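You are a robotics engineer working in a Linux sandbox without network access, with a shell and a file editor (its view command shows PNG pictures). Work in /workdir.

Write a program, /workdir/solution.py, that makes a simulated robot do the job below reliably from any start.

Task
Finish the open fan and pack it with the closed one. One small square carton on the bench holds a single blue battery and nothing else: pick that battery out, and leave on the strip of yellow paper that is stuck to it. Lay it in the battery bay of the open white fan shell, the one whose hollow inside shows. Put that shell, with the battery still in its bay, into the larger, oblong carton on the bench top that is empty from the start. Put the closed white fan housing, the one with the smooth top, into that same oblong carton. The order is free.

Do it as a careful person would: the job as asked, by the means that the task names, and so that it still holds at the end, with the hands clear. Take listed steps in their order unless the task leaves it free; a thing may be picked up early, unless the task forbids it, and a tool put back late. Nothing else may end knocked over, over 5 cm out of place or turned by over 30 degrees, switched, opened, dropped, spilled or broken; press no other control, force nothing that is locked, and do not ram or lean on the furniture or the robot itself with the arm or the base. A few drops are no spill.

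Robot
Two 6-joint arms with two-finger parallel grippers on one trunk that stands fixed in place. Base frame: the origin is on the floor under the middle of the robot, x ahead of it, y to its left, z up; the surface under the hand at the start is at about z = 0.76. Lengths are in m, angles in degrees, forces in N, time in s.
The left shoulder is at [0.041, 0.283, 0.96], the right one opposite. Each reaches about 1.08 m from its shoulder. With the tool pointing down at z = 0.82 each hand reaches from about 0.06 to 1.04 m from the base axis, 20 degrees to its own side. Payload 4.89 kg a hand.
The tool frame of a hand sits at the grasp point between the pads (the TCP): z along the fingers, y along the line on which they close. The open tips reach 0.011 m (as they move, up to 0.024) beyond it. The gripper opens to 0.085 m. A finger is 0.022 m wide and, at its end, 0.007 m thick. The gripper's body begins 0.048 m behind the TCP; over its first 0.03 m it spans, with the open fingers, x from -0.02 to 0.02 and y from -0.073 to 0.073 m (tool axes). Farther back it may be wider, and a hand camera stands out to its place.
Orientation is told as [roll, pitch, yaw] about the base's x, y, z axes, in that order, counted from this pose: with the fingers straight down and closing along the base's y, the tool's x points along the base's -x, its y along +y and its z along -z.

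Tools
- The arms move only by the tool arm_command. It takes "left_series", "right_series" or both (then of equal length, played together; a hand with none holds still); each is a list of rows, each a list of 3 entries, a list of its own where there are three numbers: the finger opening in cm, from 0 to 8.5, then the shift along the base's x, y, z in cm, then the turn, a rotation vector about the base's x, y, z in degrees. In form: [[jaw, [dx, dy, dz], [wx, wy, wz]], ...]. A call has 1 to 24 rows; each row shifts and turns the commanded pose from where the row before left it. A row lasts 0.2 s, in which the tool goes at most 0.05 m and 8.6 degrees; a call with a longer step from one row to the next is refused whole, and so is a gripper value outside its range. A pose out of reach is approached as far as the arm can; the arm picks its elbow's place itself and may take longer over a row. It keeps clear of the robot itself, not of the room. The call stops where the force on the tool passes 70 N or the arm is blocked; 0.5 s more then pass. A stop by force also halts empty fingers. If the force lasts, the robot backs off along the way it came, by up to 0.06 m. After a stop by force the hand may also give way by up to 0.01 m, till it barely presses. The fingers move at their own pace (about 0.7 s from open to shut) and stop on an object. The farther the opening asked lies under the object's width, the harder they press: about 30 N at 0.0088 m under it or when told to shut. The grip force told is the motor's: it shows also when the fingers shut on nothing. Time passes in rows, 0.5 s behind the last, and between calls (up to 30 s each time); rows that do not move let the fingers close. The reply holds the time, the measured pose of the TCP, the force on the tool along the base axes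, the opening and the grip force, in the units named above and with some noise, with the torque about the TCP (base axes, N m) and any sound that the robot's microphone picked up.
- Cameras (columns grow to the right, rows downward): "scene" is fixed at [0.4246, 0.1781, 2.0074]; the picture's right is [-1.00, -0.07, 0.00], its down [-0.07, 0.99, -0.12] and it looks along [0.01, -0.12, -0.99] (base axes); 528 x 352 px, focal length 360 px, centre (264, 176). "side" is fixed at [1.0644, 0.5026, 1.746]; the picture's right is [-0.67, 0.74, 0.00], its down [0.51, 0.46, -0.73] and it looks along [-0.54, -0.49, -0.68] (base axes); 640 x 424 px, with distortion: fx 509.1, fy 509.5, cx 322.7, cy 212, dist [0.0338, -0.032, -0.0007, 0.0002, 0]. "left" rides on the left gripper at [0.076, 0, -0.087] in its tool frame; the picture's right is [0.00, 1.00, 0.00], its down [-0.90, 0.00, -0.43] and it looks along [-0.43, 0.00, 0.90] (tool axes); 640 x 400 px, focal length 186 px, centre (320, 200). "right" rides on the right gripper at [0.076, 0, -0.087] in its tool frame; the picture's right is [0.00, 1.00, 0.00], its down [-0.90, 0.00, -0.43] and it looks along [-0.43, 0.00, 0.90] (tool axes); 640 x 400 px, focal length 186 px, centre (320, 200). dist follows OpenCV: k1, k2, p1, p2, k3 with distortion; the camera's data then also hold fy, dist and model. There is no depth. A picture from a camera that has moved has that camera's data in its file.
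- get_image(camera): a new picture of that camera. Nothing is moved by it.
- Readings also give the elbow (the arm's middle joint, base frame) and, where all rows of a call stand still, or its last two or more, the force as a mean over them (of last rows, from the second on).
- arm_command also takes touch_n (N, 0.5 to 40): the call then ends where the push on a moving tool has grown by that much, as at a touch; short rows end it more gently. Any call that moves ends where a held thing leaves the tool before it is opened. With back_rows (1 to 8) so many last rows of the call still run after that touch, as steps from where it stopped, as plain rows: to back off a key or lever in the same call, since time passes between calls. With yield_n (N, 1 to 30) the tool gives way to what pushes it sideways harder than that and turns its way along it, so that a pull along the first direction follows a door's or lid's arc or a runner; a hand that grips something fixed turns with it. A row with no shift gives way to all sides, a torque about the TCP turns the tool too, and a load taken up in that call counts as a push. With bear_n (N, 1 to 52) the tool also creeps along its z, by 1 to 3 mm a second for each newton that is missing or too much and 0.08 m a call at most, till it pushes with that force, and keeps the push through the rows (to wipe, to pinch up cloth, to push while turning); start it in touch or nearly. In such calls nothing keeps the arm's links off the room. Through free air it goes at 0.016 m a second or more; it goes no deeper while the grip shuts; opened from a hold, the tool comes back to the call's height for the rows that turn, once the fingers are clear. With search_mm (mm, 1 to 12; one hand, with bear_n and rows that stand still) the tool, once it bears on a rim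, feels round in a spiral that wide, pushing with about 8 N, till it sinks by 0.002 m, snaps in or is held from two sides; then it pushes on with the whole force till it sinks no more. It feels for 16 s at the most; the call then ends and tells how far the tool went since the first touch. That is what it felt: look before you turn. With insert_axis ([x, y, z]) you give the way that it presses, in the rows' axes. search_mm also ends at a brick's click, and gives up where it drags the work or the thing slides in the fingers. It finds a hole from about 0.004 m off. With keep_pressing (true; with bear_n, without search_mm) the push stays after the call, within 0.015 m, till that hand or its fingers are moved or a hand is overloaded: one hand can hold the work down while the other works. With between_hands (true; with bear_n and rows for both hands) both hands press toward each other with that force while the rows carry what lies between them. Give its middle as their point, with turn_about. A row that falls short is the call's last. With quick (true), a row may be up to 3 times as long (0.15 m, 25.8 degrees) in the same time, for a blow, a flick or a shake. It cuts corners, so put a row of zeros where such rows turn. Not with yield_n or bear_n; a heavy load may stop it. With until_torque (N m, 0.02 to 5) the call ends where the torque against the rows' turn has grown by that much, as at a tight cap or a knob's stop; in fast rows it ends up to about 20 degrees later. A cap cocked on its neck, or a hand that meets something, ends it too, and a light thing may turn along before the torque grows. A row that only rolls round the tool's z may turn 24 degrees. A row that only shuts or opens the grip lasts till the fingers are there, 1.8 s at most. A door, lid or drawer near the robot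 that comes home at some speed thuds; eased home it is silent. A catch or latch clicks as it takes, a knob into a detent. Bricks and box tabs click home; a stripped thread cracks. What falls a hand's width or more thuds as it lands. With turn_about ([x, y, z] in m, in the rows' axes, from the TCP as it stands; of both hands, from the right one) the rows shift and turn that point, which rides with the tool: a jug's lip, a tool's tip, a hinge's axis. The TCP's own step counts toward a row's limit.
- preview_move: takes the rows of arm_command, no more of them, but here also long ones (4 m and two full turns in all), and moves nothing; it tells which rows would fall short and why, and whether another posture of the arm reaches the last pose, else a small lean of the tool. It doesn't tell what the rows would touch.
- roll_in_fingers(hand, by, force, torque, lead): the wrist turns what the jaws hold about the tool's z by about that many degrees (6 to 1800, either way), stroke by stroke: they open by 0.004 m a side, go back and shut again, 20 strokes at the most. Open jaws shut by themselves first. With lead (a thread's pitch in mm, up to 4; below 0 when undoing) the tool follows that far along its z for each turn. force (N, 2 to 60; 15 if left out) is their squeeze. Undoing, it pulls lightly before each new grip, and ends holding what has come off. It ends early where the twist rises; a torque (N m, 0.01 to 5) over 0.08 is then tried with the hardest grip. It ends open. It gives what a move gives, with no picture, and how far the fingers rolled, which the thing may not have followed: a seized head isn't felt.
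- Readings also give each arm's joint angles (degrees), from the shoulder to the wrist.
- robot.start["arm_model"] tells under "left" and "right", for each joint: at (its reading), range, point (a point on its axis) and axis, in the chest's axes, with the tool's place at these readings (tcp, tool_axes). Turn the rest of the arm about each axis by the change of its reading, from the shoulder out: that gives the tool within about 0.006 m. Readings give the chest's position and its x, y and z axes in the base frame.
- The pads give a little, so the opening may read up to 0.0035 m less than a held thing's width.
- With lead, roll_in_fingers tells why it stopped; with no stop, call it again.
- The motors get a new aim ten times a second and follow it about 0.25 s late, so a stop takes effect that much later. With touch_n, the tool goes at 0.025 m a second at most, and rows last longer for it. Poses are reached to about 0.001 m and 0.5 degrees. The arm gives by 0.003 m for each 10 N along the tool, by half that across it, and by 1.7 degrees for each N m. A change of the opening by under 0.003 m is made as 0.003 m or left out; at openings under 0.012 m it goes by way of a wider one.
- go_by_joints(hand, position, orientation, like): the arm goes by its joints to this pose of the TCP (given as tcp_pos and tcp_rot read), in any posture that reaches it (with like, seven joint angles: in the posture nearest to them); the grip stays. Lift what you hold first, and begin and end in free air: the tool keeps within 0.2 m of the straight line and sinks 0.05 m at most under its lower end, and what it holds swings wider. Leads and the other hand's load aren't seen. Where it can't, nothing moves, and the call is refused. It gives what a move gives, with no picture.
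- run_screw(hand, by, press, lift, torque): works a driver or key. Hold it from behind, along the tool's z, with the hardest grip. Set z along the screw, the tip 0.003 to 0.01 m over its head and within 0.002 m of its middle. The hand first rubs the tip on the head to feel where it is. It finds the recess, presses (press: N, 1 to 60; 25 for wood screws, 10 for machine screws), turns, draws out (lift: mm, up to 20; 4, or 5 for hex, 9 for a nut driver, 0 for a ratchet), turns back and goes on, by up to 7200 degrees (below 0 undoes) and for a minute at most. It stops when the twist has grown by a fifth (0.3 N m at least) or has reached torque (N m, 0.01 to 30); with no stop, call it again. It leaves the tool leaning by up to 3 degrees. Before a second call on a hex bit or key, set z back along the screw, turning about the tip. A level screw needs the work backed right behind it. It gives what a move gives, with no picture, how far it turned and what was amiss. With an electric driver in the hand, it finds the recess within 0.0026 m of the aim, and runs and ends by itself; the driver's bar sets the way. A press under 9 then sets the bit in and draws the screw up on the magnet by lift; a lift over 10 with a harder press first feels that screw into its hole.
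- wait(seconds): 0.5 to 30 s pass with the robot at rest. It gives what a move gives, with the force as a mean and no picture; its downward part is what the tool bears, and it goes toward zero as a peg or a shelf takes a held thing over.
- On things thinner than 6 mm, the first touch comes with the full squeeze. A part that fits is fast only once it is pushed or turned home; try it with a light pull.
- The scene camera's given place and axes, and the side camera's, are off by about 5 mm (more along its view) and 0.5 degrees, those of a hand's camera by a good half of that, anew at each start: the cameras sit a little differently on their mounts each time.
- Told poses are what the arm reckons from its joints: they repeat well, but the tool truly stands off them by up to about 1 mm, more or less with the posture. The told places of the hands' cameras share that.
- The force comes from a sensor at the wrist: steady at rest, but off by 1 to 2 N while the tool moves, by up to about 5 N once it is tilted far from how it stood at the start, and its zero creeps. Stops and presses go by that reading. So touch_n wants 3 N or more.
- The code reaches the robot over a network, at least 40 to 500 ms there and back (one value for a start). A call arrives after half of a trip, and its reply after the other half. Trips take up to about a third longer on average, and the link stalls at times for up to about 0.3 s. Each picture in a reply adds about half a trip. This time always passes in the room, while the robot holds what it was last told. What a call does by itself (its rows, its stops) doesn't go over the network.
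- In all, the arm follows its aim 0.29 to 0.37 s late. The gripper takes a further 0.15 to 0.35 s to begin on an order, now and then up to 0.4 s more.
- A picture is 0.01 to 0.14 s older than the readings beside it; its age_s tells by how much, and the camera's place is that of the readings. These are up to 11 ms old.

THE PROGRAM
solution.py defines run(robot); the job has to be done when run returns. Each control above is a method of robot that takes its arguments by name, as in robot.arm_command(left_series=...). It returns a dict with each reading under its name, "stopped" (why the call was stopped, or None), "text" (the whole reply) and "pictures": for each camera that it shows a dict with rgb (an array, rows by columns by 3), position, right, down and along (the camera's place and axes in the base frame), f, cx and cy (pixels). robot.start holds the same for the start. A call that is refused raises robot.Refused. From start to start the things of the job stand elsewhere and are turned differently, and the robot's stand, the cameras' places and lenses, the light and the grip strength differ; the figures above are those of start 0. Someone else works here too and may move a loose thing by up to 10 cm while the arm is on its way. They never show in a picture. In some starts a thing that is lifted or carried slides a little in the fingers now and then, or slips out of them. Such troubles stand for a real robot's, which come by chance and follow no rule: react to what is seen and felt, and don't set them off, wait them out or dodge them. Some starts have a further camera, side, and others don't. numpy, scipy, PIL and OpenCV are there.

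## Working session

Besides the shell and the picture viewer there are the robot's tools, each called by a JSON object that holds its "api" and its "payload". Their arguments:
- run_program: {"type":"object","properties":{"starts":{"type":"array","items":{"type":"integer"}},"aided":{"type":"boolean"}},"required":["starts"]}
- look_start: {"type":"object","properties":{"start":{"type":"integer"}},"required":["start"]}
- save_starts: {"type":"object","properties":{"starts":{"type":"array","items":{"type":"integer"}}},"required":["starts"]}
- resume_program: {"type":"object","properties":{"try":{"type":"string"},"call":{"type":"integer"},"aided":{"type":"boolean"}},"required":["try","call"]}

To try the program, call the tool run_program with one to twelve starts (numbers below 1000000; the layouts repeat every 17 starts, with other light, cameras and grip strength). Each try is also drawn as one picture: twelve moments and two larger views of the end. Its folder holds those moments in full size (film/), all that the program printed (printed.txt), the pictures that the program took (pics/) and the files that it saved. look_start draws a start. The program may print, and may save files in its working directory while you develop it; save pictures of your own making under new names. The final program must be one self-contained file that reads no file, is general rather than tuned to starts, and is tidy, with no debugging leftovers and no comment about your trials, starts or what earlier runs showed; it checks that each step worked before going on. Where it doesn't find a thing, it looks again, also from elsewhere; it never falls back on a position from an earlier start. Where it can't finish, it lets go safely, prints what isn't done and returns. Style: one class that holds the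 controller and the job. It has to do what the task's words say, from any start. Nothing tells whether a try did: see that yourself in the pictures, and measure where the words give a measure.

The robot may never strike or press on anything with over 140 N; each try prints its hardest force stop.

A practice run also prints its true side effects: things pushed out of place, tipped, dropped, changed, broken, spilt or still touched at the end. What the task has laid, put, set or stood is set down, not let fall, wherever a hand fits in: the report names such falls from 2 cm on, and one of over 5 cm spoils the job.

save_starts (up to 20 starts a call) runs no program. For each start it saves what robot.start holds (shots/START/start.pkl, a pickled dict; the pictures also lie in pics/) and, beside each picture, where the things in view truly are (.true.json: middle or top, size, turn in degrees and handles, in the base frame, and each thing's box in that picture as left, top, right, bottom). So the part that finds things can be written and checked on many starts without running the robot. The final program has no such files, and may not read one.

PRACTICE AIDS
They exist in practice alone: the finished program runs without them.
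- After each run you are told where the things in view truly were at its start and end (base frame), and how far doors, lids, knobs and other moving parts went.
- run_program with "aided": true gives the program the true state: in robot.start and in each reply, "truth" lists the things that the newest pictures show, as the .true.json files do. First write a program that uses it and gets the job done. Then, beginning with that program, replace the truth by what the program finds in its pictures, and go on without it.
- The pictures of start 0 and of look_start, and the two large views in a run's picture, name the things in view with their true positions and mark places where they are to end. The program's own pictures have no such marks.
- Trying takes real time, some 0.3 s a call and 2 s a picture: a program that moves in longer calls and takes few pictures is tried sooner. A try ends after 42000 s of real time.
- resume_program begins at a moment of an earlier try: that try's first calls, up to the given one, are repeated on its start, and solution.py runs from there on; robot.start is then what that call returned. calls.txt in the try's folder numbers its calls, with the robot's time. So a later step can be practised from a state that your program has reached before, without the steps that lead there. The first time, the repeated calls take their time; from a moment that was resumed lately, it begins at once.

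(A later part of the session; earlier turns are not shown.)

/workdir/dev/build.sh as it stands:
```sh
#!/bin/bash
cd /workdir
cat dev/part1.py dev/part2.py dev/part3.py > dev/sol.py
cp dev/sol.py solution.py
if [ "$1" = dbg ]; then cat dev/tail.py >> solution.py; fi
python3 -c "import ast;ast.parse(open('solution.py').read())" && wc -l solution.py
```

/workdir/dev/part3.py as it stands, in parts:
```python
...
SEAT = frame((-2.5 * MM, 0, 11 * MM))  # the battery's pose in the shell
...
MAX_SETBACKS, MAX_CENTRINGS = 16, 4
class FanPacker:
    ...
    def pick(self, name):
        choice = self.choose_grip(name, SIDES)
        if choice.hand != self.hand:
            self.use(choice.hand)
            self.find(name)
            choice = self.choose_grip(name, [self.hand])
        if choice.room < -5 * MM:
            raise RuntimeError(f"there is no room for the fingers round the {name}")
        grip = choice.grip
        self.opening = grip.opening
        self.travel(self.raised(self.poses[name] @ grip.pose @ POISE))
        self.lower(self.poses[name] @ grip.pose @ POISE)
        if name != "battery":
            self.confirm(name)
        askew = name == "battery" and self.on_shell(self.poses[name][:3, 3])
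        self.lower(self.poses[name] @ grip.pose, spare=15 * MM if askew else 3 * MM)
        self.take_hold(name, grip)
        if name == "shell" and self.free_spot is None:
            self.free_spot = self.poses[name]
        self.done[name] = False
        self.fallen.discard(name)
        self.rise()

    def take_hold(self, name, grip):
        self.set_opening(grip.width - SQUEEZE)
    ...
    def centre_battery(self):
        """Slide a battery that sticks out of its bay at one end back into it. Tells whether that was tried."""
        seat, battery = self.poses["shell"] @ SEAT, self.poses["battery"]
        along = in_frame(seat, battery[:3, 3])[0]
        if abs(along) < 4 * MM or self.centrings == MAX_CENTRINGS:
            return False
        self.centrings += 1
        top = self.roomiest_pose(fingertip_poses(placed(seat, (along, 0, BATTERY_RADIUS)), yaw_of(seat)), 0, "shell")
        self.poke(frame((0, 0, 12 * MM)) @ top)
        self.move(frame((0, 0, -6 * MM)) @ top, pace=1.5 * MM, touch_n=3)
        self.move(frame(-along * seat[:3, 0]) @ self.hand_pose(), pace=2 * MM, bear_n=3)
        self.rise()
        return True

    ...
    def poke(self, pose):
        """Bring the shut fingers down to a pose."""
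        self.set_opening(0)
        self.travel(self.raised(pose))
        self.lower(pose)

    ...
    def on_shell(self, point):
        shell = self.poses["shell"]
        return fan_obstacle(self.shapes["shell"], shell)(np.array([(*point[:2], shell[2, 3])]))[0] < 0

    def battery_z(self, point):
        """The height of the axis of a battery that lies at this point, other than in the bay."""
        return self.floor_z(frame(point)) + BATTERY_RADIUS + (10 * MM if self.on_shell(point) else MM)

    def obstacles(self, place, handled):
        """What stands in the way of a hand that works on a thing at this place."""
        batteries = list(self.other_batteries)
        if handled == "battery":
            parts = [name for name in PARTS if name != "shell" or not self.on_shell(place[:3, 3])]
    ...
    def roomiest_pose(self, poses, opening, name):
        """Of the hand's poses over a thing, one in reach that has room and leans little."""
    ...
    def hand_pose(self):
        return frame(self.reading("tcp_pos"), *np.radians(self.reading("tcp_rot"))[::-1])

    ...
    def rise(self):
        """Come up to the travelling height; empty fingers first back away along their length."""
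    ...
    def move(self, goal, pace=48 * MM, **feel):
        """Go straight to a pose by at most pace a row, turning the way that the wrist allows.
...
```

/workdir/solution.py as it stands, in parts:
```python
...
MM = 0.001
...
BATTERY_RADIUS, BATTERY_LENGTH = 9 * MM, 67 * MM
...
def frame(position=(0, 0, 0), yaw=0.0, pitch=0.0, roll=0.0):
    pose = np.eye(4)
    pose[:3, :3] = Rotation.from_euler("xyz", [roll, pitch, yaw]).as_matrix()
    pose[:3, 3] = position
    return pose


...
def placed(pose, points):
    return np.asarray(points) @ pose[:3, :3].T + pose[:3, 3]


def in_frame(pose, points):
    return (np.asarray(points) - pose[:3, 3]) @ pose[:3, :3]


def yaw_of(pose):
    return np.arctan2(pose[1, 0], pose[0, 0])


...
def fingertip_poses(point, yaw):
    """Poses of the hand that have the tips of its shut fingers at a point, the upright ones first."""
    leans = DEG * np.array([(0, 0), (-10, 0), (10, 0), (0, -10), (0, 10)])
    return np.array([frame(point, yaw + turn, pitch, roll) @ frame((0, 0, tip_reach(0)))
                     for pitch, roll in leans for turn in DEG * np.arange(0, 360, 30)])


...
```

```bash
cd /workdir; cat dev/part1.py
```

```text
"""Lay the battery in the open fan shell, then pack the shell and the closed housing in the oblong carton.

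Things are found with the hand cameras by fitting their known shapes to the pictures. Poses are 4 x 4
matrices in the base frame. Lengths are in metres and angles in radians.
"""
import functools
import itertools
from types import SimpleNamespace

import cv2
import numpy as np
from scipy.ndimage import binary_closing, gaussian_filter1d, label, map_coordinates
from scipy.optimize import least_squares
from scipy.spatial.transform import Rotation

MM = 0.001
DEG = np.pi / 180

BENCH_Z = 0.76
WORK_AREA = ((0.15, 1.10), (-0.90, 0.70))
CARD = 4 * MM                         # thickness of a carton's walls and floor
RIM_Z = BENCH_Z + 75 * MM
BATTERY_RADIUS, BATTERY_LENGTH = 9 * MM, 67 * MM

# A fan part has its origin under the middle of the battery bay, x toward its round head and z up.
FAN_X = MM * np.array([-91, -80, -70, -60, -50, -40, -30, -15, 0, 20, 40, 60, 76.6])
FAN_LEFT = MM * np.array([-8.6, 0.4, 7.2, 12.7, 16.9, 19.7, 21.3, 22.7, 24, 25.9, 27.2, 27.9, 28.2])
FAN_RIGHT = -MM * np.array([39, 32.2, 27.4, 23.8, 21.7, 20.8, 21.1, 22.6, 24, 25.9, 27.2, 27.9, 28.2])
FAN_HUB = np.array([FAN_X[-1], 0])
FAN_TOP = (MM * np.array([-91, -55, -25, 45]), MM * np.array([13.8, 18.5, 20.7, 23.5]))


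# ---------------------------------------------------------------------------------------------- geometry

def frame(position=(0, 0, 0), yaw=0.0, pitch=0.0, roll=0.0):
    pose = np.eye(4)
    pose[:3, :3] = Rotation.from_euler("xyz", [roll, pitch, yaw]).as_matrix()
    pose[:3, 3] = position
    return pose


def nudged(pose, step):
    """The pose after a shift and a small turn (six numbers), both in its own axes."""
    change = np.eye(4)
    change[:3, :3] = Rotation.from_rotvec(step[3:6]).as_matrix()
    change[:3, 3] = step[:3]
    return pose @ change


def placed(pose, points):
    return np.asarray(points) @ pose[:3, :3].T + pose[:3, 3]


def in_frame(pose, points):
    return (np.asarray(points) - pose[:3, 3]) @ pose[:3, :3]


def yaw_of(pose):
    return np.arctan2(pose[1, 0], pose[0, 0])


def tilt_of(pose):
    return np.arccos(min(pose[2, 2], 1.0))


def apart(pose, other):
    """The level distance between two poses."""
    return np.linalg.norm(pose[:2, 3] - other[:2, 3])


def wrapped(angle):
    return (angle + np.pi) % (2 * np.pi) - np.pi


def along_polygon(corners, spacing):
    """Evenly spaced points on an anticlockwise polygon, with their outward normals."""
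    corners = np.asarray(corners, float)
    sides = np.roll(corners, -1, 0) - corners
    lengths = np.linalg.norm(sides, axis=1)
    starts = np.cumsum(lengths) - lengths
    way = np.arange(spacing / 2, lengths.sum(), spacing)
    side = np.searchsorted(starts, way, "right") - 1
    tangents = sides[side] / lengths[side, None]
    return corners[side] + tangents * (way - starts[side])[:, None], tangents[:, ::-1] * [1, -1]


# ------------------------------------------------------------------------------------------------ shapes
# A shape lists edge points and normals that lead from the bright to the dark side in one picture channel.
# Where a wall joins an edge, the way to the wall's other edge is given too: such an edge counts only while
# the wall is hidden behind it.

def fan_outline():
    arc = np.linspace(-np.pi / 2, np.pi / 2, 19)[1:-1]
    head = FAN_HUB + FAN_LEFT[-1] * np.c_[np.cos(arc), np.sin(arc)]
    return along_polygon(np.vstack([np.c_[FAN_X, FAN_RIGHT], head, np.c_[FAN_X, FAN_LEFT][::-1]]), 4 * MM)


def fan_shape():
    """A fan part that lies face up: its rim and the four holes over the wheel."""
    rim, rim_normals = fan_outline()
    hole = MM * np.array([[3.6, 9], [3.6, 12], [9, 3.6], [12, 3.6], [7.6, 13.2], [10.7, 10.7], [13.2, 7.6]])
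    hole_normals = np.vstack([[1, 0], [1, 0], [0, 1], [0, 1], -hole[4:] / np.linalg.norm(hole[4], axis=0)])
    quarters = np.array([[1, 1], [1, -1], [-1, 1], [-1, -1]])
    flat = np.vstack([rim] + [FAN_HUB + hole * q for q in quarters])
    points = np.c_[flat, np.interp(flat[:, 0], *FAN_TOP)]
    normals = np.vstack([rim_normals] + [hole_normals * q for q in quarters])
    wall = points * [0, 0, -1] * (np.arange(len(points)) < len(rim))[:, None]
    fitted = flat[:, 0] > FAN_X[0] + MM           # the end of the tail differs between shell and housing
    return SimpleNamespace(channel="white", points=points[fitted], normals=normals[fitted], wall=wall[fitted],
                           sketch=(rim, rim_normals), height=20 * MM, turn=2 * np.pi, tolerance=0.8,
                           side=1, body=np.c_[rim, np.zeros(len(rim))])


def fan_back_shape():
    """A fan part that has fallen on its face: the mirrored rim, low down, and the edge of its narrower back."""
    rim, normals = (values * [1, -1] for values in fan_outline())
    top = FAN_TOP[1][-1]
    low = np.c_[rim, top - np.interp(rim[:, 0], *FAN_TOP)]
    high = np.c_[rim - 2 * MM * normals, np.full(len(rim), top)]
    return SimpleNamespace(channel="white", points=np.vstack([low, high]), normals=np.vstack([normals, normals]),
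                           wall=np.vstack([high - low, low - high]), sketch=(rim, normals), height=top / 2,
                           turn=2 * np.pi, tolerance=1.0, side=-1, body=np.c_[rim, np.zeros(len(rim))])


def carton_shape(length, width):
    half = np.array([length, width]) / 2
    line, out = along_polygon((half - CARD / 2) * [[-1, -1], [1, -1], [1, 1], [-1, 1]], 12 * MM)
    normals = np.vstack([out, -out])
    line = np.vstack([line, line])
    height = RIM_Z - BENCH_Z
    return SimpleNamespace(channel="red", points=np.c_[line + normals * CARD / 2, np.full(len(line), height)],
                           normals=normals, wall=0, sketch=(line + normals * CARD, normals),
                           height=height, turn=np.pi, tolerance=1.2, half=half)


def battery_shape():
    angles = np.linspace(0, 2 * np.pi, 32, endpoint=False)
    ring = BATTERY_RADIUS * np.c_[np.cos(angles), np.sin(angles)]
    points = np.vstack([np.c_[np.full(len(ring), end * BATTERY_LENGTH / 2), ring] for end in (-1, 1)])
    return SimpleNamespace(points=points, body=points)


FAN, FAN_BACK = fan_shape(), fan_back_shape()
BATTERY = battery_shape()
CARTONS = {"oblong carton": carton_shape(0.24, 0.20), "square carton": carton_shape(0.189, 0.187)}


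# ----------------------------------------------------------------------------------------------- gripper
# A hand's pose has its origin at the TCP, z up along the wrist and x away from the hand's camera.

def tip_reach(opening):
    """How far the fingertips stand out below the TCP; they advance as the fingers close."""
    return np.sqrt(0.0575 ** 2 - (opening / 2 - 0.0055) ** 2) - 0.033


def gripper_blocks(opening):
    """The corners of convex blocks that enclose the fingers, their links and the palm."""
    side, tip = opening / 2, -tip_reach(opening)
    elbow = 0.070 + 0.24 * opening
    profiles = [(0.011, [(side, tip), (side + 0.0075, tip), (side + 0.0075, tip + 0.04), (side, tip + 0.04)]),
                (0.008, [(side + 0.0075, tip + 0.005), (side + 0.013, tip + 0.009), (side + 0.013, tip + 0.04),
                         (side + 0.0075, tip + 0.04)]),
                (0.014, [(side + 0.013, tip + 0.038), (side + 0.031, tip + 0.047), (0.067, elbow), (0.03, 0.1),
                         (side, tip + 0.04)]),
                (0.020, [(side, tip + 0.046), (side + 0.012, tip + 0.046), (0.02, 0.085), (0.006, 0.08)]),
                (0.038, [(0, 0.075), (0.03, 0.075), (0.04, 0.14), (0, 0.14)]),
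                (0.020, [(0, 0.047), (0.02, 0.047), (0.04, 0.085), (0, 0.085)])]
    return [np.array([(x, sign * y, z) for y, z in profile for x in (-depth, depth)])
            for depth, profile in profiles for sign in (-1, 1)]


# ------------------------------------------------------------------------------------------------ vision

def make_view(picture, mount, hand_pose, opening):
    """A hand camera's picture, with the channels that are searched and the pixels that the gripper hides."""
    told = np.eye(4)
    told[:3, :3] = Rotation.from_matrix(np.c_[picture["right"], picture["down"], picture["along"]]).as_matrix()
    told[:3, 3] = picture["position"]
    rgb = np.asarray(picture["rgb"], np.float32)
    red, green, blue = cv2.split(cv2.GaussianBlur(rgb, (0, 0), 0.7))
    view = SimpleNamespace(told=told, camera=nudged(told, mount), focal=picture["f"],
                           centre=np.array([picture["cx"], picture["cy"]]) - 0.5,
                           red=rgb[..., 0].copy(), white=rgb.min(2),
                           blue=(blue - np.maximum(red, green)) / (blue + 20),
                           brown=(red - blue) / (red + 20),
                           free=np.pad(np.ones(np.subtract(red.shape, 4), np.float32), 2))
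    for block in gripper_blocks(opening):
        hide(view, placed(hand_pose, block))
    return view


def hide(view, points):
    """Mark the pixels behind the convex hull of these points as hidden."""
    hull = cv2.convexHull(project(view, points).clip(-5000, 5000).astype(np.int32))
    cv2.fillConvexPoly(view.free, hull, 0)
    cv2.polylines(view.free, [hull], True, 0, 5)


def project(view, points, camera=None):
    camera = view.camera if camera is None else camera
    local = (points - camera[:3, 3]) @ camera[:3, :3]
    return view.centre + view.focal * local[..., :2] / np.maximum(local[..., 2:], MM)


def on_level(view, pixels, z):
    """Where the rays through these pixels meet the level z."""
    flat = (np.asarray(pixels, float) - view.centre) / view.focal
    rays = np.concatenate([flat, np.ones_like(flat[..., :1])], -1) @ view.camera[:3, :3].T
    return view.camera[:3, 3] + rays * (z - view.camera[2, 3]) / np.minimum(rays[..., 2:], -MM)


def sample(image, pixels):
    return map_coordinates(image, [pixels[..., 1], pixels[..., 0]], order=1, cval=0.0)


def search(view, shape, floor_z, count):
    """The best rough poses of a shape standing on floor_z, by the directions of the edges seen from above."""
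    cell = 3 * MM
    span = 1.3 * (view.camera[2, 3] - floor_z) + 0.1
    xs, ys = (np.arange(max(low, middle - span), min(high, middle + span), cell)
              for (low, high), middle in zip(WORK_AREA, view.camera[:2, 3]))
    grid = np.stack(np.broadcast_arrays(xs[:, None], ys[None, :], floor_z + shape.height), -1)
    pixels = project(view, grid)
    plan = cv2.GaussianBlur(sample(cv2.GaussianBlur(getattr(view, shape.channel), (0, 0), 0.7), pixels), (0, 0), 0.8)
    seen = cv2.erode((sample(view.free, pixels) > 0.5).astype(np.uint8), np.ones((3, 3), np.uint8))
    slope = np.array(np.gradient(plan))
    slope *= seen / np.sqrt((slope ** 2).sum(0) + 4.0 ** 2)

    points, normals = shape.sketch
    radius = int(np.linalg.norm(points, axis=1).max() / cell) + 1
    best, best_yaw = np.zeros(plan.shape, np.float32), np.zeros(plan.shape)
    for yaw in np.arange(0, shape.turn, 3 * DEG):
        turn = frame(yaw=yaw)[:2, :2]
        cells = np.rint(points @ turn.T / cell).astype(int) + radius
        score = 0
        for axis in (0, 1):
            kernel = np.zeros((2 * radius + 1,) * 2, np.float32)
            np.add.at(kernel, tuple(cells.T), -(normals @ turn.T)[:, axis] / len(points))
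            score = score + cv2.filter2D(slope[axis], -1, kernel, borderType=cv2.BORDER_CONSTANT)
        best_yaw[score > best] = yaw
        best = np.maximum(best, score)
    peaks = np.argwhere((best == cv2.dilate(best, np.ones((9, 9), np.uint8))) & (best > 0.3))
    peaks = sorted(peaks, key=lambda peak: -best[tuple(peak)])[:count]
    return [frame((xs[i], ys[j], floor_z), best_yaw[i, j]) for i, j in peaks]


def trace_edges(view, shape, pose, reach):
    """Picture edges within reach (pixels) of a shape's edge points: which points, where, and the normals."""
    points = placed(pose, shape.points)
    normals = shape.normals @ pose[:3, :2].T
    pixels = project(view, points)
    across = project(view, points + MM * np.cross(pose[:3, 2], normals)) - pixels
    out = across[:, ::-1] * [1, -1] / np.linalg.norm(across, axis=1, keepdims=True)
    out *= np.sign(((project(view, points + MM * normals) - pixels) * out).sum(1))[:, None]
    wall_shown = ((project(view, placed(pose, shape.points + shape.wall)) - pixels) * out).sum(1)
    usable = (wall_shown < 0.7) & (sample(view.free, pixels + 2 * out) > 0.5) & (sample(view.free, pixels) > 0.5)

    offsets = np.arange(-reach - 1, reach + 1.01, 0.25)
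    profiles = sample(getattr(view, shape.channel), pixels[:, None] + offsets[:, None] * out[:, None])
    fall = -4 * gaussian_filter1d(profiles, 2.5, axis=1, order=1, mode="nearest")
    peak = (fall > np.roll(fall, 1, 1)) & (fall >= np.roll(fall, -1, 1)) & (np.abs(offsets) <= reach)
    pick = np.argmax(peak * fall * np.exp(-0.5 * (offsets / reach) ** 2), 1).clip(1, len(offsets) - 2)
    rows = np.arange(len(pick))
    before, at, after = (fall[rows, pick + k] for k in (-1, 0, 1))
    found = usable & peak[rows, pick] & (at > 5)
    shift = offsets[pick] + 0.125 * (after - before) / np.maximum(2 * at - before - after, 1e-6)
    return SimpleNamespace(points=shape.points[found], pixels=(pixels + shift[:, None] * out)[found],
                           out=out[found], usable=int(usable.sum()))


def edge_errors(view, edges, pose, camera=None):
    return ((edges.pixels - project(view, placed(pose, edges.points), camera)) * edges.out).sum(1)


def solve(errors, spread, scale=0.5):
    """The parameters that explain the errors best, each held near zero by its expected spread."""
    fit = least_squares(lambda x: np.r_[errors(x * spread), 0.3 * x], np.zeros(len(spread)),
                        loss="cauchy", f_scale=scale, max_nfev=30)
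    return fit.x * spread


ON_SURFACE = np.array([0.05, 0.05, 0, 0, 0, 0.5])       # spreads of a shift and turn in a thing's own axes
UPRIGHT = np.array([0.05, 0.05, 0.001, 0, 0, 0.5])
ANY_WAY = np.array([0.05, 0.05, 0.02, 0.15, 0.3, 0.5])
IN_FINGERS = np.array([0.02, 0.001, 0.002, 0, 0.1, 0.03])
BLUR = 1.0                                              # pixels by which bright things may look too large


def refine(view, shape, pose, freedom=UPRIGHT, reaches=(6, 4, 2, 2)):
    """Fit a shape to the picture. Gives the pose, the share of its edges that match and the share in view."""
    for reach in reaches:
        edges = trace_edges(view, shape, pose, reach)
        if len(edges.points) < 12:
            return SimpleNamespace(pose=pose, match=0.0, shown=0.0)
        step = solve(lambda x: edge_errors(view, edges, nudged(pose, x)) - x[6], np.r_[freedom, BLUR], reach / 4)
        pose = nudged(pose, step)
    close = np.abs(edge_errors(view, edges, pose) - step[6]) < shape.tolerance
    shown = sample(view.free, project(view, placed(pose, shape.points))).mean()
    return SimpleNamespace(pose=pose, match=close.sum() / edges.usable, shown=shown)


def values_on(view, channel, pose, xs, ys, z):
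    """A channel's values on a grid of points of a thing, as far as they are in view."""
    pixels = project(view, placed(pose, [(x, y, z) for x in xs for y in ys]))
    return sample(getattr(view, channel), pixels)[sample(view.free, pixels) > 0.5]


def hollow_shade(view, pose):
    """A fan part's brightness behind its head relative to the head: near 1 on a smooth top, low in a hollow."""
    across, top = MM * np.arange(-6, 16, 3), FAN_TOP[1][-1]
    behind = values_on(view, "white", pose, MM * np.arange(24, 37, 3), across, top)
    head = values_on(view, "white", pose, MM * np.arange(48, 58, 3), across, top)
    return np.median(behind) / max(np.median(head), 1) if len(behind) and len(head) else None


def card_share(view, pose, half):
    """The share of a carton's opening through which brown card shows."""
    xs, ys = (np.linspace(-0.85 * size, 0.85 * size, 15) for size in half)
    brown = values_on(view, "brown", pose, xs, ys, RIM_Z - BENCH_Z)
    return np.mean(brown > 0.15) if len(brown) else 0.0


def blue_patches(view):
    """The pixels of each connected blue patch."""
    labels = label(view.blue > 0.18, np.ones((3, 3)))[0]
    large = np.flatnonzero(np.bincount(labels.ravel()) > 15)[1:]
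    return [np.argwhere(labels == number)[:, ::-1].astype(float) for number in large]


def fit_battery(view, pixels, pose, freedom):
    """Fit the battery's silhouette to blue pixels. Gives the pose and the remaining error in pixels."""
    angles = np.linspace(0, 2 * np.pi, 32, endpoint=False)
    directions = np.array([np.cos(angles), np.sin(angles)])
    extents = (pixels @ directions).max(0)

    def errors(x):
        return extents - (project(view, placed(nudged(pose, x), BATTERY.points)) @ directions).max(0) - x[6]

    step = solve(errors, np.r_[freedom, BLUR / 2], 2.0)
    return SimpleNamespace(pose=nudged(pose, step), error=np.sqrt(np.mean(errors(step) ** 2)))


def lying_batteries(view, axis_z):
    """Poses of the batteries that lie in view; axis_z gives the height of a battery's axis at a place.

    The paper strip can cut a battery's blue in two, so pairs of patches are tried as well.
    """
    patches = blue_patches(view)
    found, used = [], set()
    for group in itertools.chain(*(itertools.combinations(range(len(patches)), n) for n in (1, 2))):
        if used.intersection(group):
            continue
        pixels = np.vstack([patches[k] for k in group])
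        z = axis_z(on_level(view, pixels.mean(0), BENCH_Z + BATTERY_RADIUS))
        flat = on_level(view, pixels, z)[:, :2]
        middle, sides, angle = cv2.minAreaRect((flat / MM).astype(np.float32))
        if 58 < max(sides) < 95 and 13 < min(sides) < 36:
            yaw = angle * DEG + (np.pi / 2 if sides[1] > sides[0] else 0)
            fit = fit_battery(view, pixels, frame((*np.multiply(middle, MM), z), yaw), ON_SURFACE)
            if fit.error < 2.0:
                found.append(fit.pose)
                used.update(group)
    return found


def held_battery(view, expected):
    """The pose of the battery between the fingers, from the picture rows of its ends; None if they don't show."""
    column, row = np.rint(project(view, expected[:3, 3])).astype(int)
    blue = view.blue[:, column - 5:column + 6].mean(1)
    runs = label(binary_closing(blue > max(0.1, 0.35 * np.median(blue[row - 20:row + 20])), np.ones(12)))[0]
    if not runs[row]:
        return None
    ends = np.flatnonzero(runs == runs[row])[[0, -1]]

    def errors(x):
        rows = project(view, placed(nudged(expected, x), BATTERY.points))[:, 1]
        return ends - [rows.min(), rows.max()]

    step = solve(errors, np.array([0.02, 0, 0, 0, 0.1, 0]), 5.0)
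    return nudged(expected, step) if abs(step[4]) < 25 * DEG else None


def held_fan(view, shape, expected):
    """The pose of a fan part between the fingers, also after it has slid, or None if it doesn't show there."""
    for slide, pitch in itertools.product(MM * np.array([0, -12, 12, -24, 24]), DEG * np.array([0, -12, 12])):
        fit = refine(view, shape, expected @ frame((slide, 0, 0), pitch=pitch), IN_FINGERS, (12, 8, 5, 3, 2))
        if fit.match > MATCH and np.linalg.norm(fit.pose[:3, 3] - expected[:3, 3]) < 40 * MM:
            return fit.pose
    return None


def calibrate(views, pose):
    """The offset of a camera on its mount, from pictures of one fan part taken with the hand turned."""
    mount = np.zeros(6)
    spread = np.r_[[4 * MM] * 3, [0.3 * DEG] * 3, ON_SURFACE, BLUR]
    for view in views:
        view.camera = view.told
    guesses = [refine(view, FAN, pose, ANY_WAY * [1, 1, 1, 0, 0, 1], (10, 8, 6, 4, 2)).pose for view in views]
    for _ in range(3):
        edges = [trace_edges(view, FAN, guess, 2) for view, guess in zip(views, guesses)]

        def errors(x):
            return np.concatenate([edge_errors(view, found, nudged(pose, x[6:12]), nudged(view.told, x[:6])) - x[12]
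                                   for view, found in zip(views, edges)])

        step = solve(errors, spread, 0.5 if mount.any() else 5)
        mount, guesses = step[:6], [nudged(pose, step[6:12])] * len(views)
        for view in views:
            view.camera = nudged(view.told, mount)
    match = (np.abs(errors(step)) < 0.8).sum() / max(1, sum(found.usable for found in edges))
    return mount, guesses[0], match
```

```bash
cd /workdir; cat dev/part2.py; cat dev/tail.py; cat dev/sum.sh
```

```text
# --------------------------------------------------------------------------------------------- clearance
# An obstacle is a function that gives the signed distance of points from a thing.

def fan_distance_map():
    corners = fan_outline()[0].astype(np.float32)
    steps = np.arange(-0.16, 0.16, 2 * MM)
    return np.array([[-cv2.pointPolygonTest(corners, (x, y), True) for x in steps] for y in steps])


FAN_DISTANCE = fan_distance_map()


def fan_obstacle(shape, pose):
    def distance(points):
        local = in_frame(pose, points)
        cells = (local[..., :2] * [1, shape.side] + 0.16) / (2 * MM)
        beside = map_coordinates(FAN_DISTANCE, [cells[..., 1], cells[..., 0]], order=1, mode="nearest")
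        return np.maximum(beside, local[..., 2] - FAN_TOP[1][-1])
    return distance


def battery_obstacle(pose):
    def distance(points):
        local = in_frame(pose, points)
        return np.maximum(np.abs(local[..., 0]) - BATTERY_LENGTH / 2,
                          np.linalg.norm(local[..., 1:], axis=-1) - BATTERY_RADIUS)
    return distance


def beyond_walls(name, pose, points):
    """The signed distance of points from the outer faces of a carton's walls, negative within them."""
    excess = np.abs(in_frame(pose, points)[..., :2]) - CARTONS[name].half
    return np.linalg.norm(excess.clip(0), axis=-1) + excess.max(-1).clip(None, 0)


def carton_obstacle(name, pose, from_inside):
    def distance(points):
        beyond = beyond_walls(name, pose, points)
        return np.maximum(-beyond - CARD if from_inside else beyond, points[..., 2] - RIM_Z)
    return distance


@functools.lru_cache
def gripper_points(opening):
    """Points on the edges of the gripper's lower part and on the underside of its camera."""
    points = [np.array([(x, y, 0.072) for x in (-0.1, -0.08, -0.06, -0.04) for y in (-0.025, 0, 0.025)])]
    for block in gripper_blocks(opening)[:8]:
        profile = block[::2, 1:]
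        for start, end in zip(profile, np.roll(profile, -1, 0)):
            line = np.linspace(start, end, int(np.linalg.norm(end - start) / (5 * MM)) + 1, endpoint=False)
            points += [np.c_[np.full(len(line), x), line] for x in (block[0, 0], 0, block[1, 0])]
    return np.vstack(points)


def clearance(poses, points, obstacles):
    """For each pose, the least distance of the points that it carries from the obstacles."""
    poses = np.asarray(poses)
    moved = points @ poses[:, :3, :3].transpose(0, 2, 1) + poses[:, None, :3, 3]
    return np.min([np.ones(len(poses))] + [obstacle(moved).min(1) for obstacle in obstacles], 0)


def poses_around(pose, shifts, turns):
    return np.array([pose @ frame((x, y, 0), yaw) for x in shifts for y in shifts for yaw in turns])


def roomiest_near(guesses, points, obstacles):
    """The pose close to one of the guesses that keeps the points farthest from the obstacles."""
    for step in (3.0, 1.0):
        spread = step * np.arange(-2, 3)
        poses = np.vstack([poses_around(guess, spread * MM, 0.8 * spread * DEG) for guess in guesses])
        guesses = [poses[np.argmax(clearance(poses, points, obstacles))]]
    return guesses[0]


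# ------------------------------------------------------------------------------------------ arms and grips

SIDES = {"right": -1, "left": 1}
MAX_STRETCH, MAX_TWIST = 0.81, 165 * DEG
WRIST = frame((0, 0, 0.242))          # the wrist's centre in the hand's frame
FULLY_OPEN = 85 * MM
SQUEEZE = 13 * MM                     # the jaws are told to close this much under a held thing's width
LEEWAY = 5 * MM                       # and open this much over it to let go


def arm_posture(hand, pose):
    """How far the arm stretches for a pose of the hand, and by how much its wrist is twisted there."""
    x, y, z = (pose @ WRIST)[:3, 3] - (0.06, 0.42 * SIDES[hand], 0.96)
    radius = max(np.hypot(x, y), 0.13)
    untwisted = np.arctan2(y, x) + SIDES[hand] * np.arcsin(0.127 / radius)
    return np.hypot(np.sqrt(radius ** 2 - 0.127 ** 2) - 0.1, z), wrapped(yaw_of(pose) - untwisted), untwisted


def reaches(hand, pose):
    stretch, twist, _ = arm_posture(hand, pose)
    other_shoulder = frame((0.06, -0.3 * SIDES[hand], 0.96))
    return stretch <= MAX_STRETCH and abs(twist) <= MAX_TWIST and apart(pose @ WRIST, other_shoulder) > 0.24


def drawn_in(hand, pose):
    """The pose, shifted toward the shoulder and turned back as far as the arm needs it."""
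    while arm_posture(hand, pose)[0] > MAX_STRETCH:
        toward = np.array([0.06, 0.42 * SIDES[hand]]) - pose[:2, 3]
        pose = frame((*5 * MM * toward / np.linalg.norm(toward), 0)) @ pose
    twist = arm_posture(hand, pose)[1]
    return pose @ frame(yaw=np.clip(twist, -MAX_TWIST, MAX_TWIST) - twist)


def fan_grips(shape):
    """Ways to take a fan part across its width: the hand's pose on the part, and how much less it is liked."""
    grips = []
    height = 6 * MM if shape is FAN else 2 * MM       # of the fingertips; a part is widest at its face
    for x, yaw, pitch, roll, play in itertools.product(MM * np.arange(-20, 51, 10), (0, np.pi),
                                                       DEG * np.arange(-24, 25, 12), DEG * np.array([0, -7, 7]),
                                                       MM * np.array([20, 14, 9])):
        under_pads = x + MM * np.array([-11, 0, 11])
        left, right = np.interp(under_pads, FAN_X, FAN_LEFT).max(), np.interp(under_pads, FAN_X, FAN_RIGHT).min()
        tips = frame((x, shape.side * (left + right) / 2, height + MM * (7 * abs(pitch) + 20 * abs(roll))),
                     yaw, pitch, roll)
        cost = 0.05 * abs(x - 10 * MM) + 0.15 * (20 * MM - play) + MM * (6 * abs(pitch) + 55 * abs(roll))
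        grips.append(SimpleNamespace(pose=tips @ frame((0, 0, tip_reach(left - right))), width=left - right,
                                     opening=left - right + play, cost=cost))
    return sorted(grips, key=lambda grip: grip.cost)


def battery_grips():
    """Ways to take the battery across its middle, with the fingertips just under its axis and off the floor."""
    width = 2 * BATTERY_RADIUS
    grips = []
    for yaw, roll, play in itertools.product((0, np.pi), DEG * np.arange(-20, 21, 5), MM * np.array([10, 7])):
        depth = MM * min(5, 8 - 0.3 * abs(roll) / DEG)
        grips.append(SimpleNamespace(pose=frame(yaw=yaw, roll=roll) @ frame((0, 0, tip_reach(width) - depth)),
                                     width=width, opening=width + play,
                                     cost=0.3 * (10 * MM - play) + 15 * MM * abs(roll) + (5 * MM - depth)))
    return sorted(grips, key=lambda grip: grip.cost)


def fingertip_poses(point, yaw):
    """Poses of the hand that have the tips of its shut fingers at a point, the upright ones first."""
    leans = DEG * np.array([(0, 0), (-10, 0), (10, 0), (0, -10), (0, 10)])
    return np.array([frame(point, yaw + turn, pitch, roll) @ frame((0, 0, tip_reach(0)))
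                     for pitch, roll in leans for turn in DEG * np.arange(0, 360, 30)])


def pushed(point, shift):
    """How a fan part slides and turns when a point of its rim is pushed along; all in the part's own axes."""
    middle, inertia = np.array([20 * MM, 0]), (45 * MM) ** 2
    lever = point - middle
    slide = (inertia * shift + lever * (lever @ shift)) / (inertia + lever @ lever)
    return frame((*middle + slide, 0), np.linalg.det([lever, slide]) / inertia) @ frame((*-middle, 0))


FAN.grips, FAN_BACK.grips, BATTERY.grips = fan_grips(FAN), fan_grips(FAN_BACK), battery_grips()

# Two fan parts and the fingers round them have most room head to tail, slanting across the oblong carton.
SLOTS = [frame((0, 0, CARD), turn) @ frame((-39 * MM, -10 * MM, 0), 120 * DEG) for turn in (0, np.pi)]


# ---- dev logger
import pickle, time, traceback
_N={'shell':'fan shell','housing':'closed fan housing','oblong carton':'torn carton','square carton':'small carton','battery':'taped coiled-lead battery'}

class Dbg(FanPacker):
    def __init__(s,robot):
        super().__init__(robot); s.L=open('log.txt','w'); s.n=0; s.T={}; s.calls=0
        o=robot.get_image
        class P:
            Refused=robot.Refused; start=robot.start
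            def get_image(p,**k):
                r=robot.get_image(**k); s.pic=r['pictures'][k['camera']]; s.upd(r); s.calls+=1; return r
            def arm_command(p,**k):
                r=robot.arm_command(**k); s.calls+=1; return r
        s.robot=P()
    def upd(s,r):
        s.T={t['name']:t for t in (r.get('truth') or [])}
    def log(s,*a): print('%3d %5.1f'%(s.calls,s.readings['time_s']),*a,file=s.L,flush=True)
    def fmt(s,p):
        e=Rotation.from_matrix(p[:3,:3]).as_euler('xyz',degrees=True); return '[%.1f %.1f %.1f | %.1f %.1f %.1f]'%(*(p[:3,3]*1000),*e)
    def err(s,name,p):
        t=s.T.get(_N[name])
        if not t: return ''
        q=frame(t['centre'],np.radians(t['yaw']+(90 if name in CARTONS else 0)))
        if name in('shell','housing'): q=q@frame((-0.0069,0.0057*(1 if t['tilt']<90 else -1),-0.013))
        if name in CARTONS: q[2,3]=0.76
        e=np.linalg.inv(q)@p; per=90 if name=='square carton' else 360 if name in('shell','housing') else 180
        return 'ERR(%.1f %.1f %.1f %.1f) tilt %s'%(*(e[:3,3]*1000),(np.degrees(yaw_of(e))+per/2)%per-per/2,t.get('tilt'))
    def look(s,pose=None):
        if pose is not None: s.travel(pose)
        before=s.load.pose.copy() if s.load else None
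        v=super().look(); s.n+=1
        pickle.dump(dict(pic={k:(cv2.imencode('.png',x)[1] if k=='rgb' else x) for k,x in s.pic.items()},hand=s.hand,hp=s.hand_pose(),w=s.reading('gripper_width'),mount=s.mounts.get(s.hand,np.zeros(6)),poses=dict(s.poses),load=(s.load.name,before) if s.load else None,truth=s.T),open('v%02d.pkl'%s.n,'wb'))
        s.log('LOOK',s.n,s.hand,s.fmt(s.hand_pose()),*(('load',s.fmt(np.linalg.inv(s.load.pose)),'SAME' if (before==s.load.pose).all() else '',s.err(s.load.name,s.load_pose())) if s.load else ()))
        return v
    def spot(s,v,name):
        r=super().spot(v,name); s.log('   spot',name+('/BACK' if s.shapes[name] is FAN_BACK else ''),*((s.fmt(s.poses[name]),s.err(name,s.poses[name])) if r else ('NO',))); return r
    def confirm(s,name):
        super().confirm(name); s.log('   confirmed',name,s.fmt(s.poses[name]),s.err(name,s.poses[name]))
    def battery_seated(s,v):
        r=super().battery_seated(v); s.log('   seated',r,s.fmt(np.linalg.inv(s.poses['shell'])@s.poses['battery']) if r else ''); return r
    def calibrate_camera(s):
        super().calibrate_camera(); m=s.mounts[s.hand]; s.log('   mount',np.round(m[:3]*1000,1),np.round(m[3:]/DEG,2),s.err('shell',s.poses['shell']))
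    def choose_grip(s,name,hands):
        c=super().choose_grip(name,hands); g=c.grip; m=(name,c.hand,s.fmt(g.pose),'open %.0f w %.1f room %.1f'%(g.opening*1000,g.width*1000,1000*c.room))
        if m!=getattr(s,'lastg',0): s.log('GRIP',*m)
        s.lastg=m; return c
    def choose_push(s,name):
        a,b,e=super().choose_push(name); s.log('PUSH',s.fmt(a),'->',s.fmt(b),'part',s.fmt(s.poses[name]),'->',s.fmt(e)); return a,b,e
    def set_down(s,places):
        p=places[0]; s.log('PLACE',s.fmt(np.linalg.inv(s.poses['oblong carton'])@p),'room %.1f'%(1000*clearance([p],s.carried_points(s.load.name,s.load),s.obstacles(p,s.load.name))[0]),'reach',s.gets_to(s.hand,p@s.load.pose),'goal',s.fmt(p@s.load.pose)); super().set_down(places)
    def set_opening(s,o):
        super().set_opening(o); s.log('JAW %.1f -> %.1f %.1fN'%(o*1000,s.reading('gripper_width')*1000,s.reading('grasp_force')),s.fmt(s.hand_pose()),s.reading('force'))
    def play(s,a,b,**k):
        ld=s.load
        try: return super().play(a,b,**k)
        finally:
            if s.readings['stopped'] or (ld and not s.load): s.log('STOP',(s.readings['stopped'] or '').replace('the force on the tool changed by as much as was asked','TOUCH').split('; the commanded')[0][:200],s.fmt(s.hand_pose()),s.reading('force'),s.reading('gripper_width'),s.reading('grasp_force'))
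    def centre_battery(s):
        r=super().centre_battery()
        if r: s.log('PUSHED',s.fmt(s.hand_pose()))
        return r
    def turn_over(s):
        s.log('FLIP'); super().turn_over(); s.log('flipped',s.reading('joint angles'))
    def take_hold(s,n,g):
        s.log('HOLD',n,s.fmt(g.pose),s.reading('joint angles'),'others',[(p[:2,3]*1000).round().tolist() for p in s.other_batteries]); super().take_hold(n,g)
    def finish_job(s):
        try: super().finish_job()
        except Exception as e:
            s.log('SETBACK',e); raise
MAX_SETBACKS=8
def run(robot):
    t=time.time(); d=Dbg(robot); d.work(); d.log('END real %.0f'%(time.time()-t),*d.done.values())
#!/bin/bash
# usage: sum.sh RUN  -> condensed log after the first drop/slip
sed -n '/DROP\|left the tool/,$p' /workdir/runs/$1/log.txt | grep -v "spot oblong.*ERR\|spot shell.*ERR\|seated True\|LOOK.*\]$\|STOP  \|slipped" | cut -c1-${3:-150} | awk '!seen[substr($0,11,44)]++' | head -${2:-25}
```

```bash
cd /workdir; for r in runs/01[125]_start*; do echo -n "$r: "; grep "seated True" $r/log.txt | awk '{gsub(/\[/,"",$5); printf "%s ",$5}'; echo; done; ls runs | tail -8; cat dev/fault2.py | head -40
```

```text
runs/011_start1: -0.7 -1.0 -0.9 
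runs/011_start11: -2.5 -2.6 -2.6 
runs/011_start12: -3.0 -3.4 -3.5 
runs/011_start2: -3.5 -3.3 -3.3 
runs/011_start4: -2.4 -2.8 -2.8 
runs/011_start6: -1.0 -10.3 -10.3 -10.3 -10.0 
runs/011_start7: -1.6 -1.7 -1.7 
runs/011_start9: -1.2 -2.1 -1.9 
runs/012_start101: -2.9 -3.0 -2.7 
runs/012_start102: -2.6 -3.8 -3.5 
runs/012_start103: -2.2 -2.2 -2.2 
runs/012_start104: -2.7 -2.7 -2.8 
runs/012_start105: -2.2 -2.9 -2.8 
runs/012_start106: -1.1 -1.3 -1.5 
runs/012_start107: -2.2 -2.9 -3.1 -3.0 
runs/012_start108: -2.4 -2.7 -2.5 
runs/012_start109: -0.4 -4.8 -4.7 
runs/012_start14: -2.5 -4.3 -4.4 -4.4 -4.4 
runs/012_start15: -2.7 -10.8 -10.5 
runs/012_start16: -2.9 -2.9 -3.0 
runs/015_start107: -0.7 -1.4 -1.5 -1.4 -1.3 -1.2 
runs/015_start11: -0.7 -2.9 -2.8 
runs/015_start14: -2.0 -1.9 -2.0 
runs/015_start15: -1.9 -15.2 -2.5 -3.1 -3.2 -3.2 
runs/015_start6: -1.6 -8.5 -0.7 -0.9 -0.9 
runs/015_start8: -0.2 -0.4 -0.4 
024_start20
024_start22
024_start24
024_start28
025_start104
025_start106
025_start25
025_start27

# ---- dev fault injection: shell put on its face / battery released off its seat
class Fault2(Dbg):
    def __init__(s,robot):
        super().__init__(robot); s.k=int(robot.start['pictures']['scene']['rgb'].sum()); s.todo=list(pick_faults(s))
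    def next_thing(s):
        n=super().next_thing()
        if s.todo and s.todo[0]=='face':
            s.todo.pop(0); s.pick('shell'); s.turn_over(); s.shapes['shell']=FAN_BACK; s.load.pose=s.load.pose@frame((0,0,0)); s.log('DROP face')
            s.look(frame((*s.free_spot[:2,3],1.0))); s.set_down(s.places_on_bench()); s.fallen.add('shell'); return super().next_thing()
        return n
    def lay_battery(s):
        global SEAT
        if s.todo and s.todo[0]!='face':
            x,y,a=s.todo.pop(0); old=SEAT; SEAT=SEAT@frame((x*MM,y*MM,0),a*DEG); s.log('DROP battery off',x,y,a)
            s.find('shell'); p=frame((0,0,(7 if y or a else 0)*MM))@s.release_pose(); SEAT=old
            s.travel(s.raised(p)); s.lower(p,spare=.02); s.let_go(); return
        super().lay_battery()
def run(robot):
    t=time.time(); d=Fault2(robot); d.work(); d.log('END real %.0f'%(time.time()-t),*d.done.values())
```

```bash
cd /workdir; python3 - <<'E'
p='dev/part3.py'; s=open(p).read()
old=s[s.index('        seat, battery = self.poses["shell"] @ SEAT, self.poses["battery"]\n'):s.index('        self.rise()\n        return True\n')]
new='''        shell = self.poses["shell"]
        along = in_frame(shell, self.poses["battery"][:3, 3])[0]
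        if abs(along) < 5 * MM or self.centrings == MAX_CENTRINGS:
            return False
        self.centrings += 1
        crest = placed(shell, (along, 0, SEAT[2, 3] + BATTERY_RADIUS))
        top = self.roomiest_pose(fingertip_poses(crest, yaw_of(shell)), 0, "shell")
        self.poke(frame((0, 0, 12 * MM)) @ top)
        self.move(frame((0, 0, -6 * MM)) @ top, pace=1.5 * MM, touch_n=3)
        self.move(frame(-along * shell[:3, 0]) @ self.hand_pose(), pace=2 * MM, bear_n=3)
'''
s=s.replace(old,new); open(p,'w').write(s)
E
dev/build.sh; awk 'length>120{print FILENAME": "FNR": "length}' solution.py
python3 - <<'E'
import ast,re
src=open('/workdir/solution.py').read(); t=ast.parse(src)
names=set()
for n in ast.walk(t):
    if isinstance(n,(ast.FunctionDef,ast.ClassDef)): names.add(n.name)
    elif isinstance(n,ast.Name) and isinstance(n.ctx,ast.Store): names.add(n.id)
    elif isinstance(n,ast.alias): names.add((n.asname or n.name).split('.')[0])
    elif isinstance(n,ast.Attribute) and isinstance(n.ctx,ast.Store): names.add(n.attr)
    elif isinstance(n,ast.keyword) and n.arg: pass
for n in sorted(names):
    if len(re.findall(r'\b'+re.escape(n)+r'\b',src))<2: print('unused',n)
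# unused locals / args per function
for f in ast.walk(t):
    if isinstance(f,ast.FunctionDef):
        st={n.id for n in ast.walk(f) if isinstance(n,ast.Name) and isinstance(n.ctx,ast.Store)}|{a.arg for a in f.args.args}
        ld={n.id for n in ast.walk(f) if isinstance(n,ast.Name) and isinstance(n.ctx,ast.Load)}
        if st-ld-{'_'}: print(f.name,st-ld)
E
```

```text
1236 solution.py
unused __init__
unused run
```

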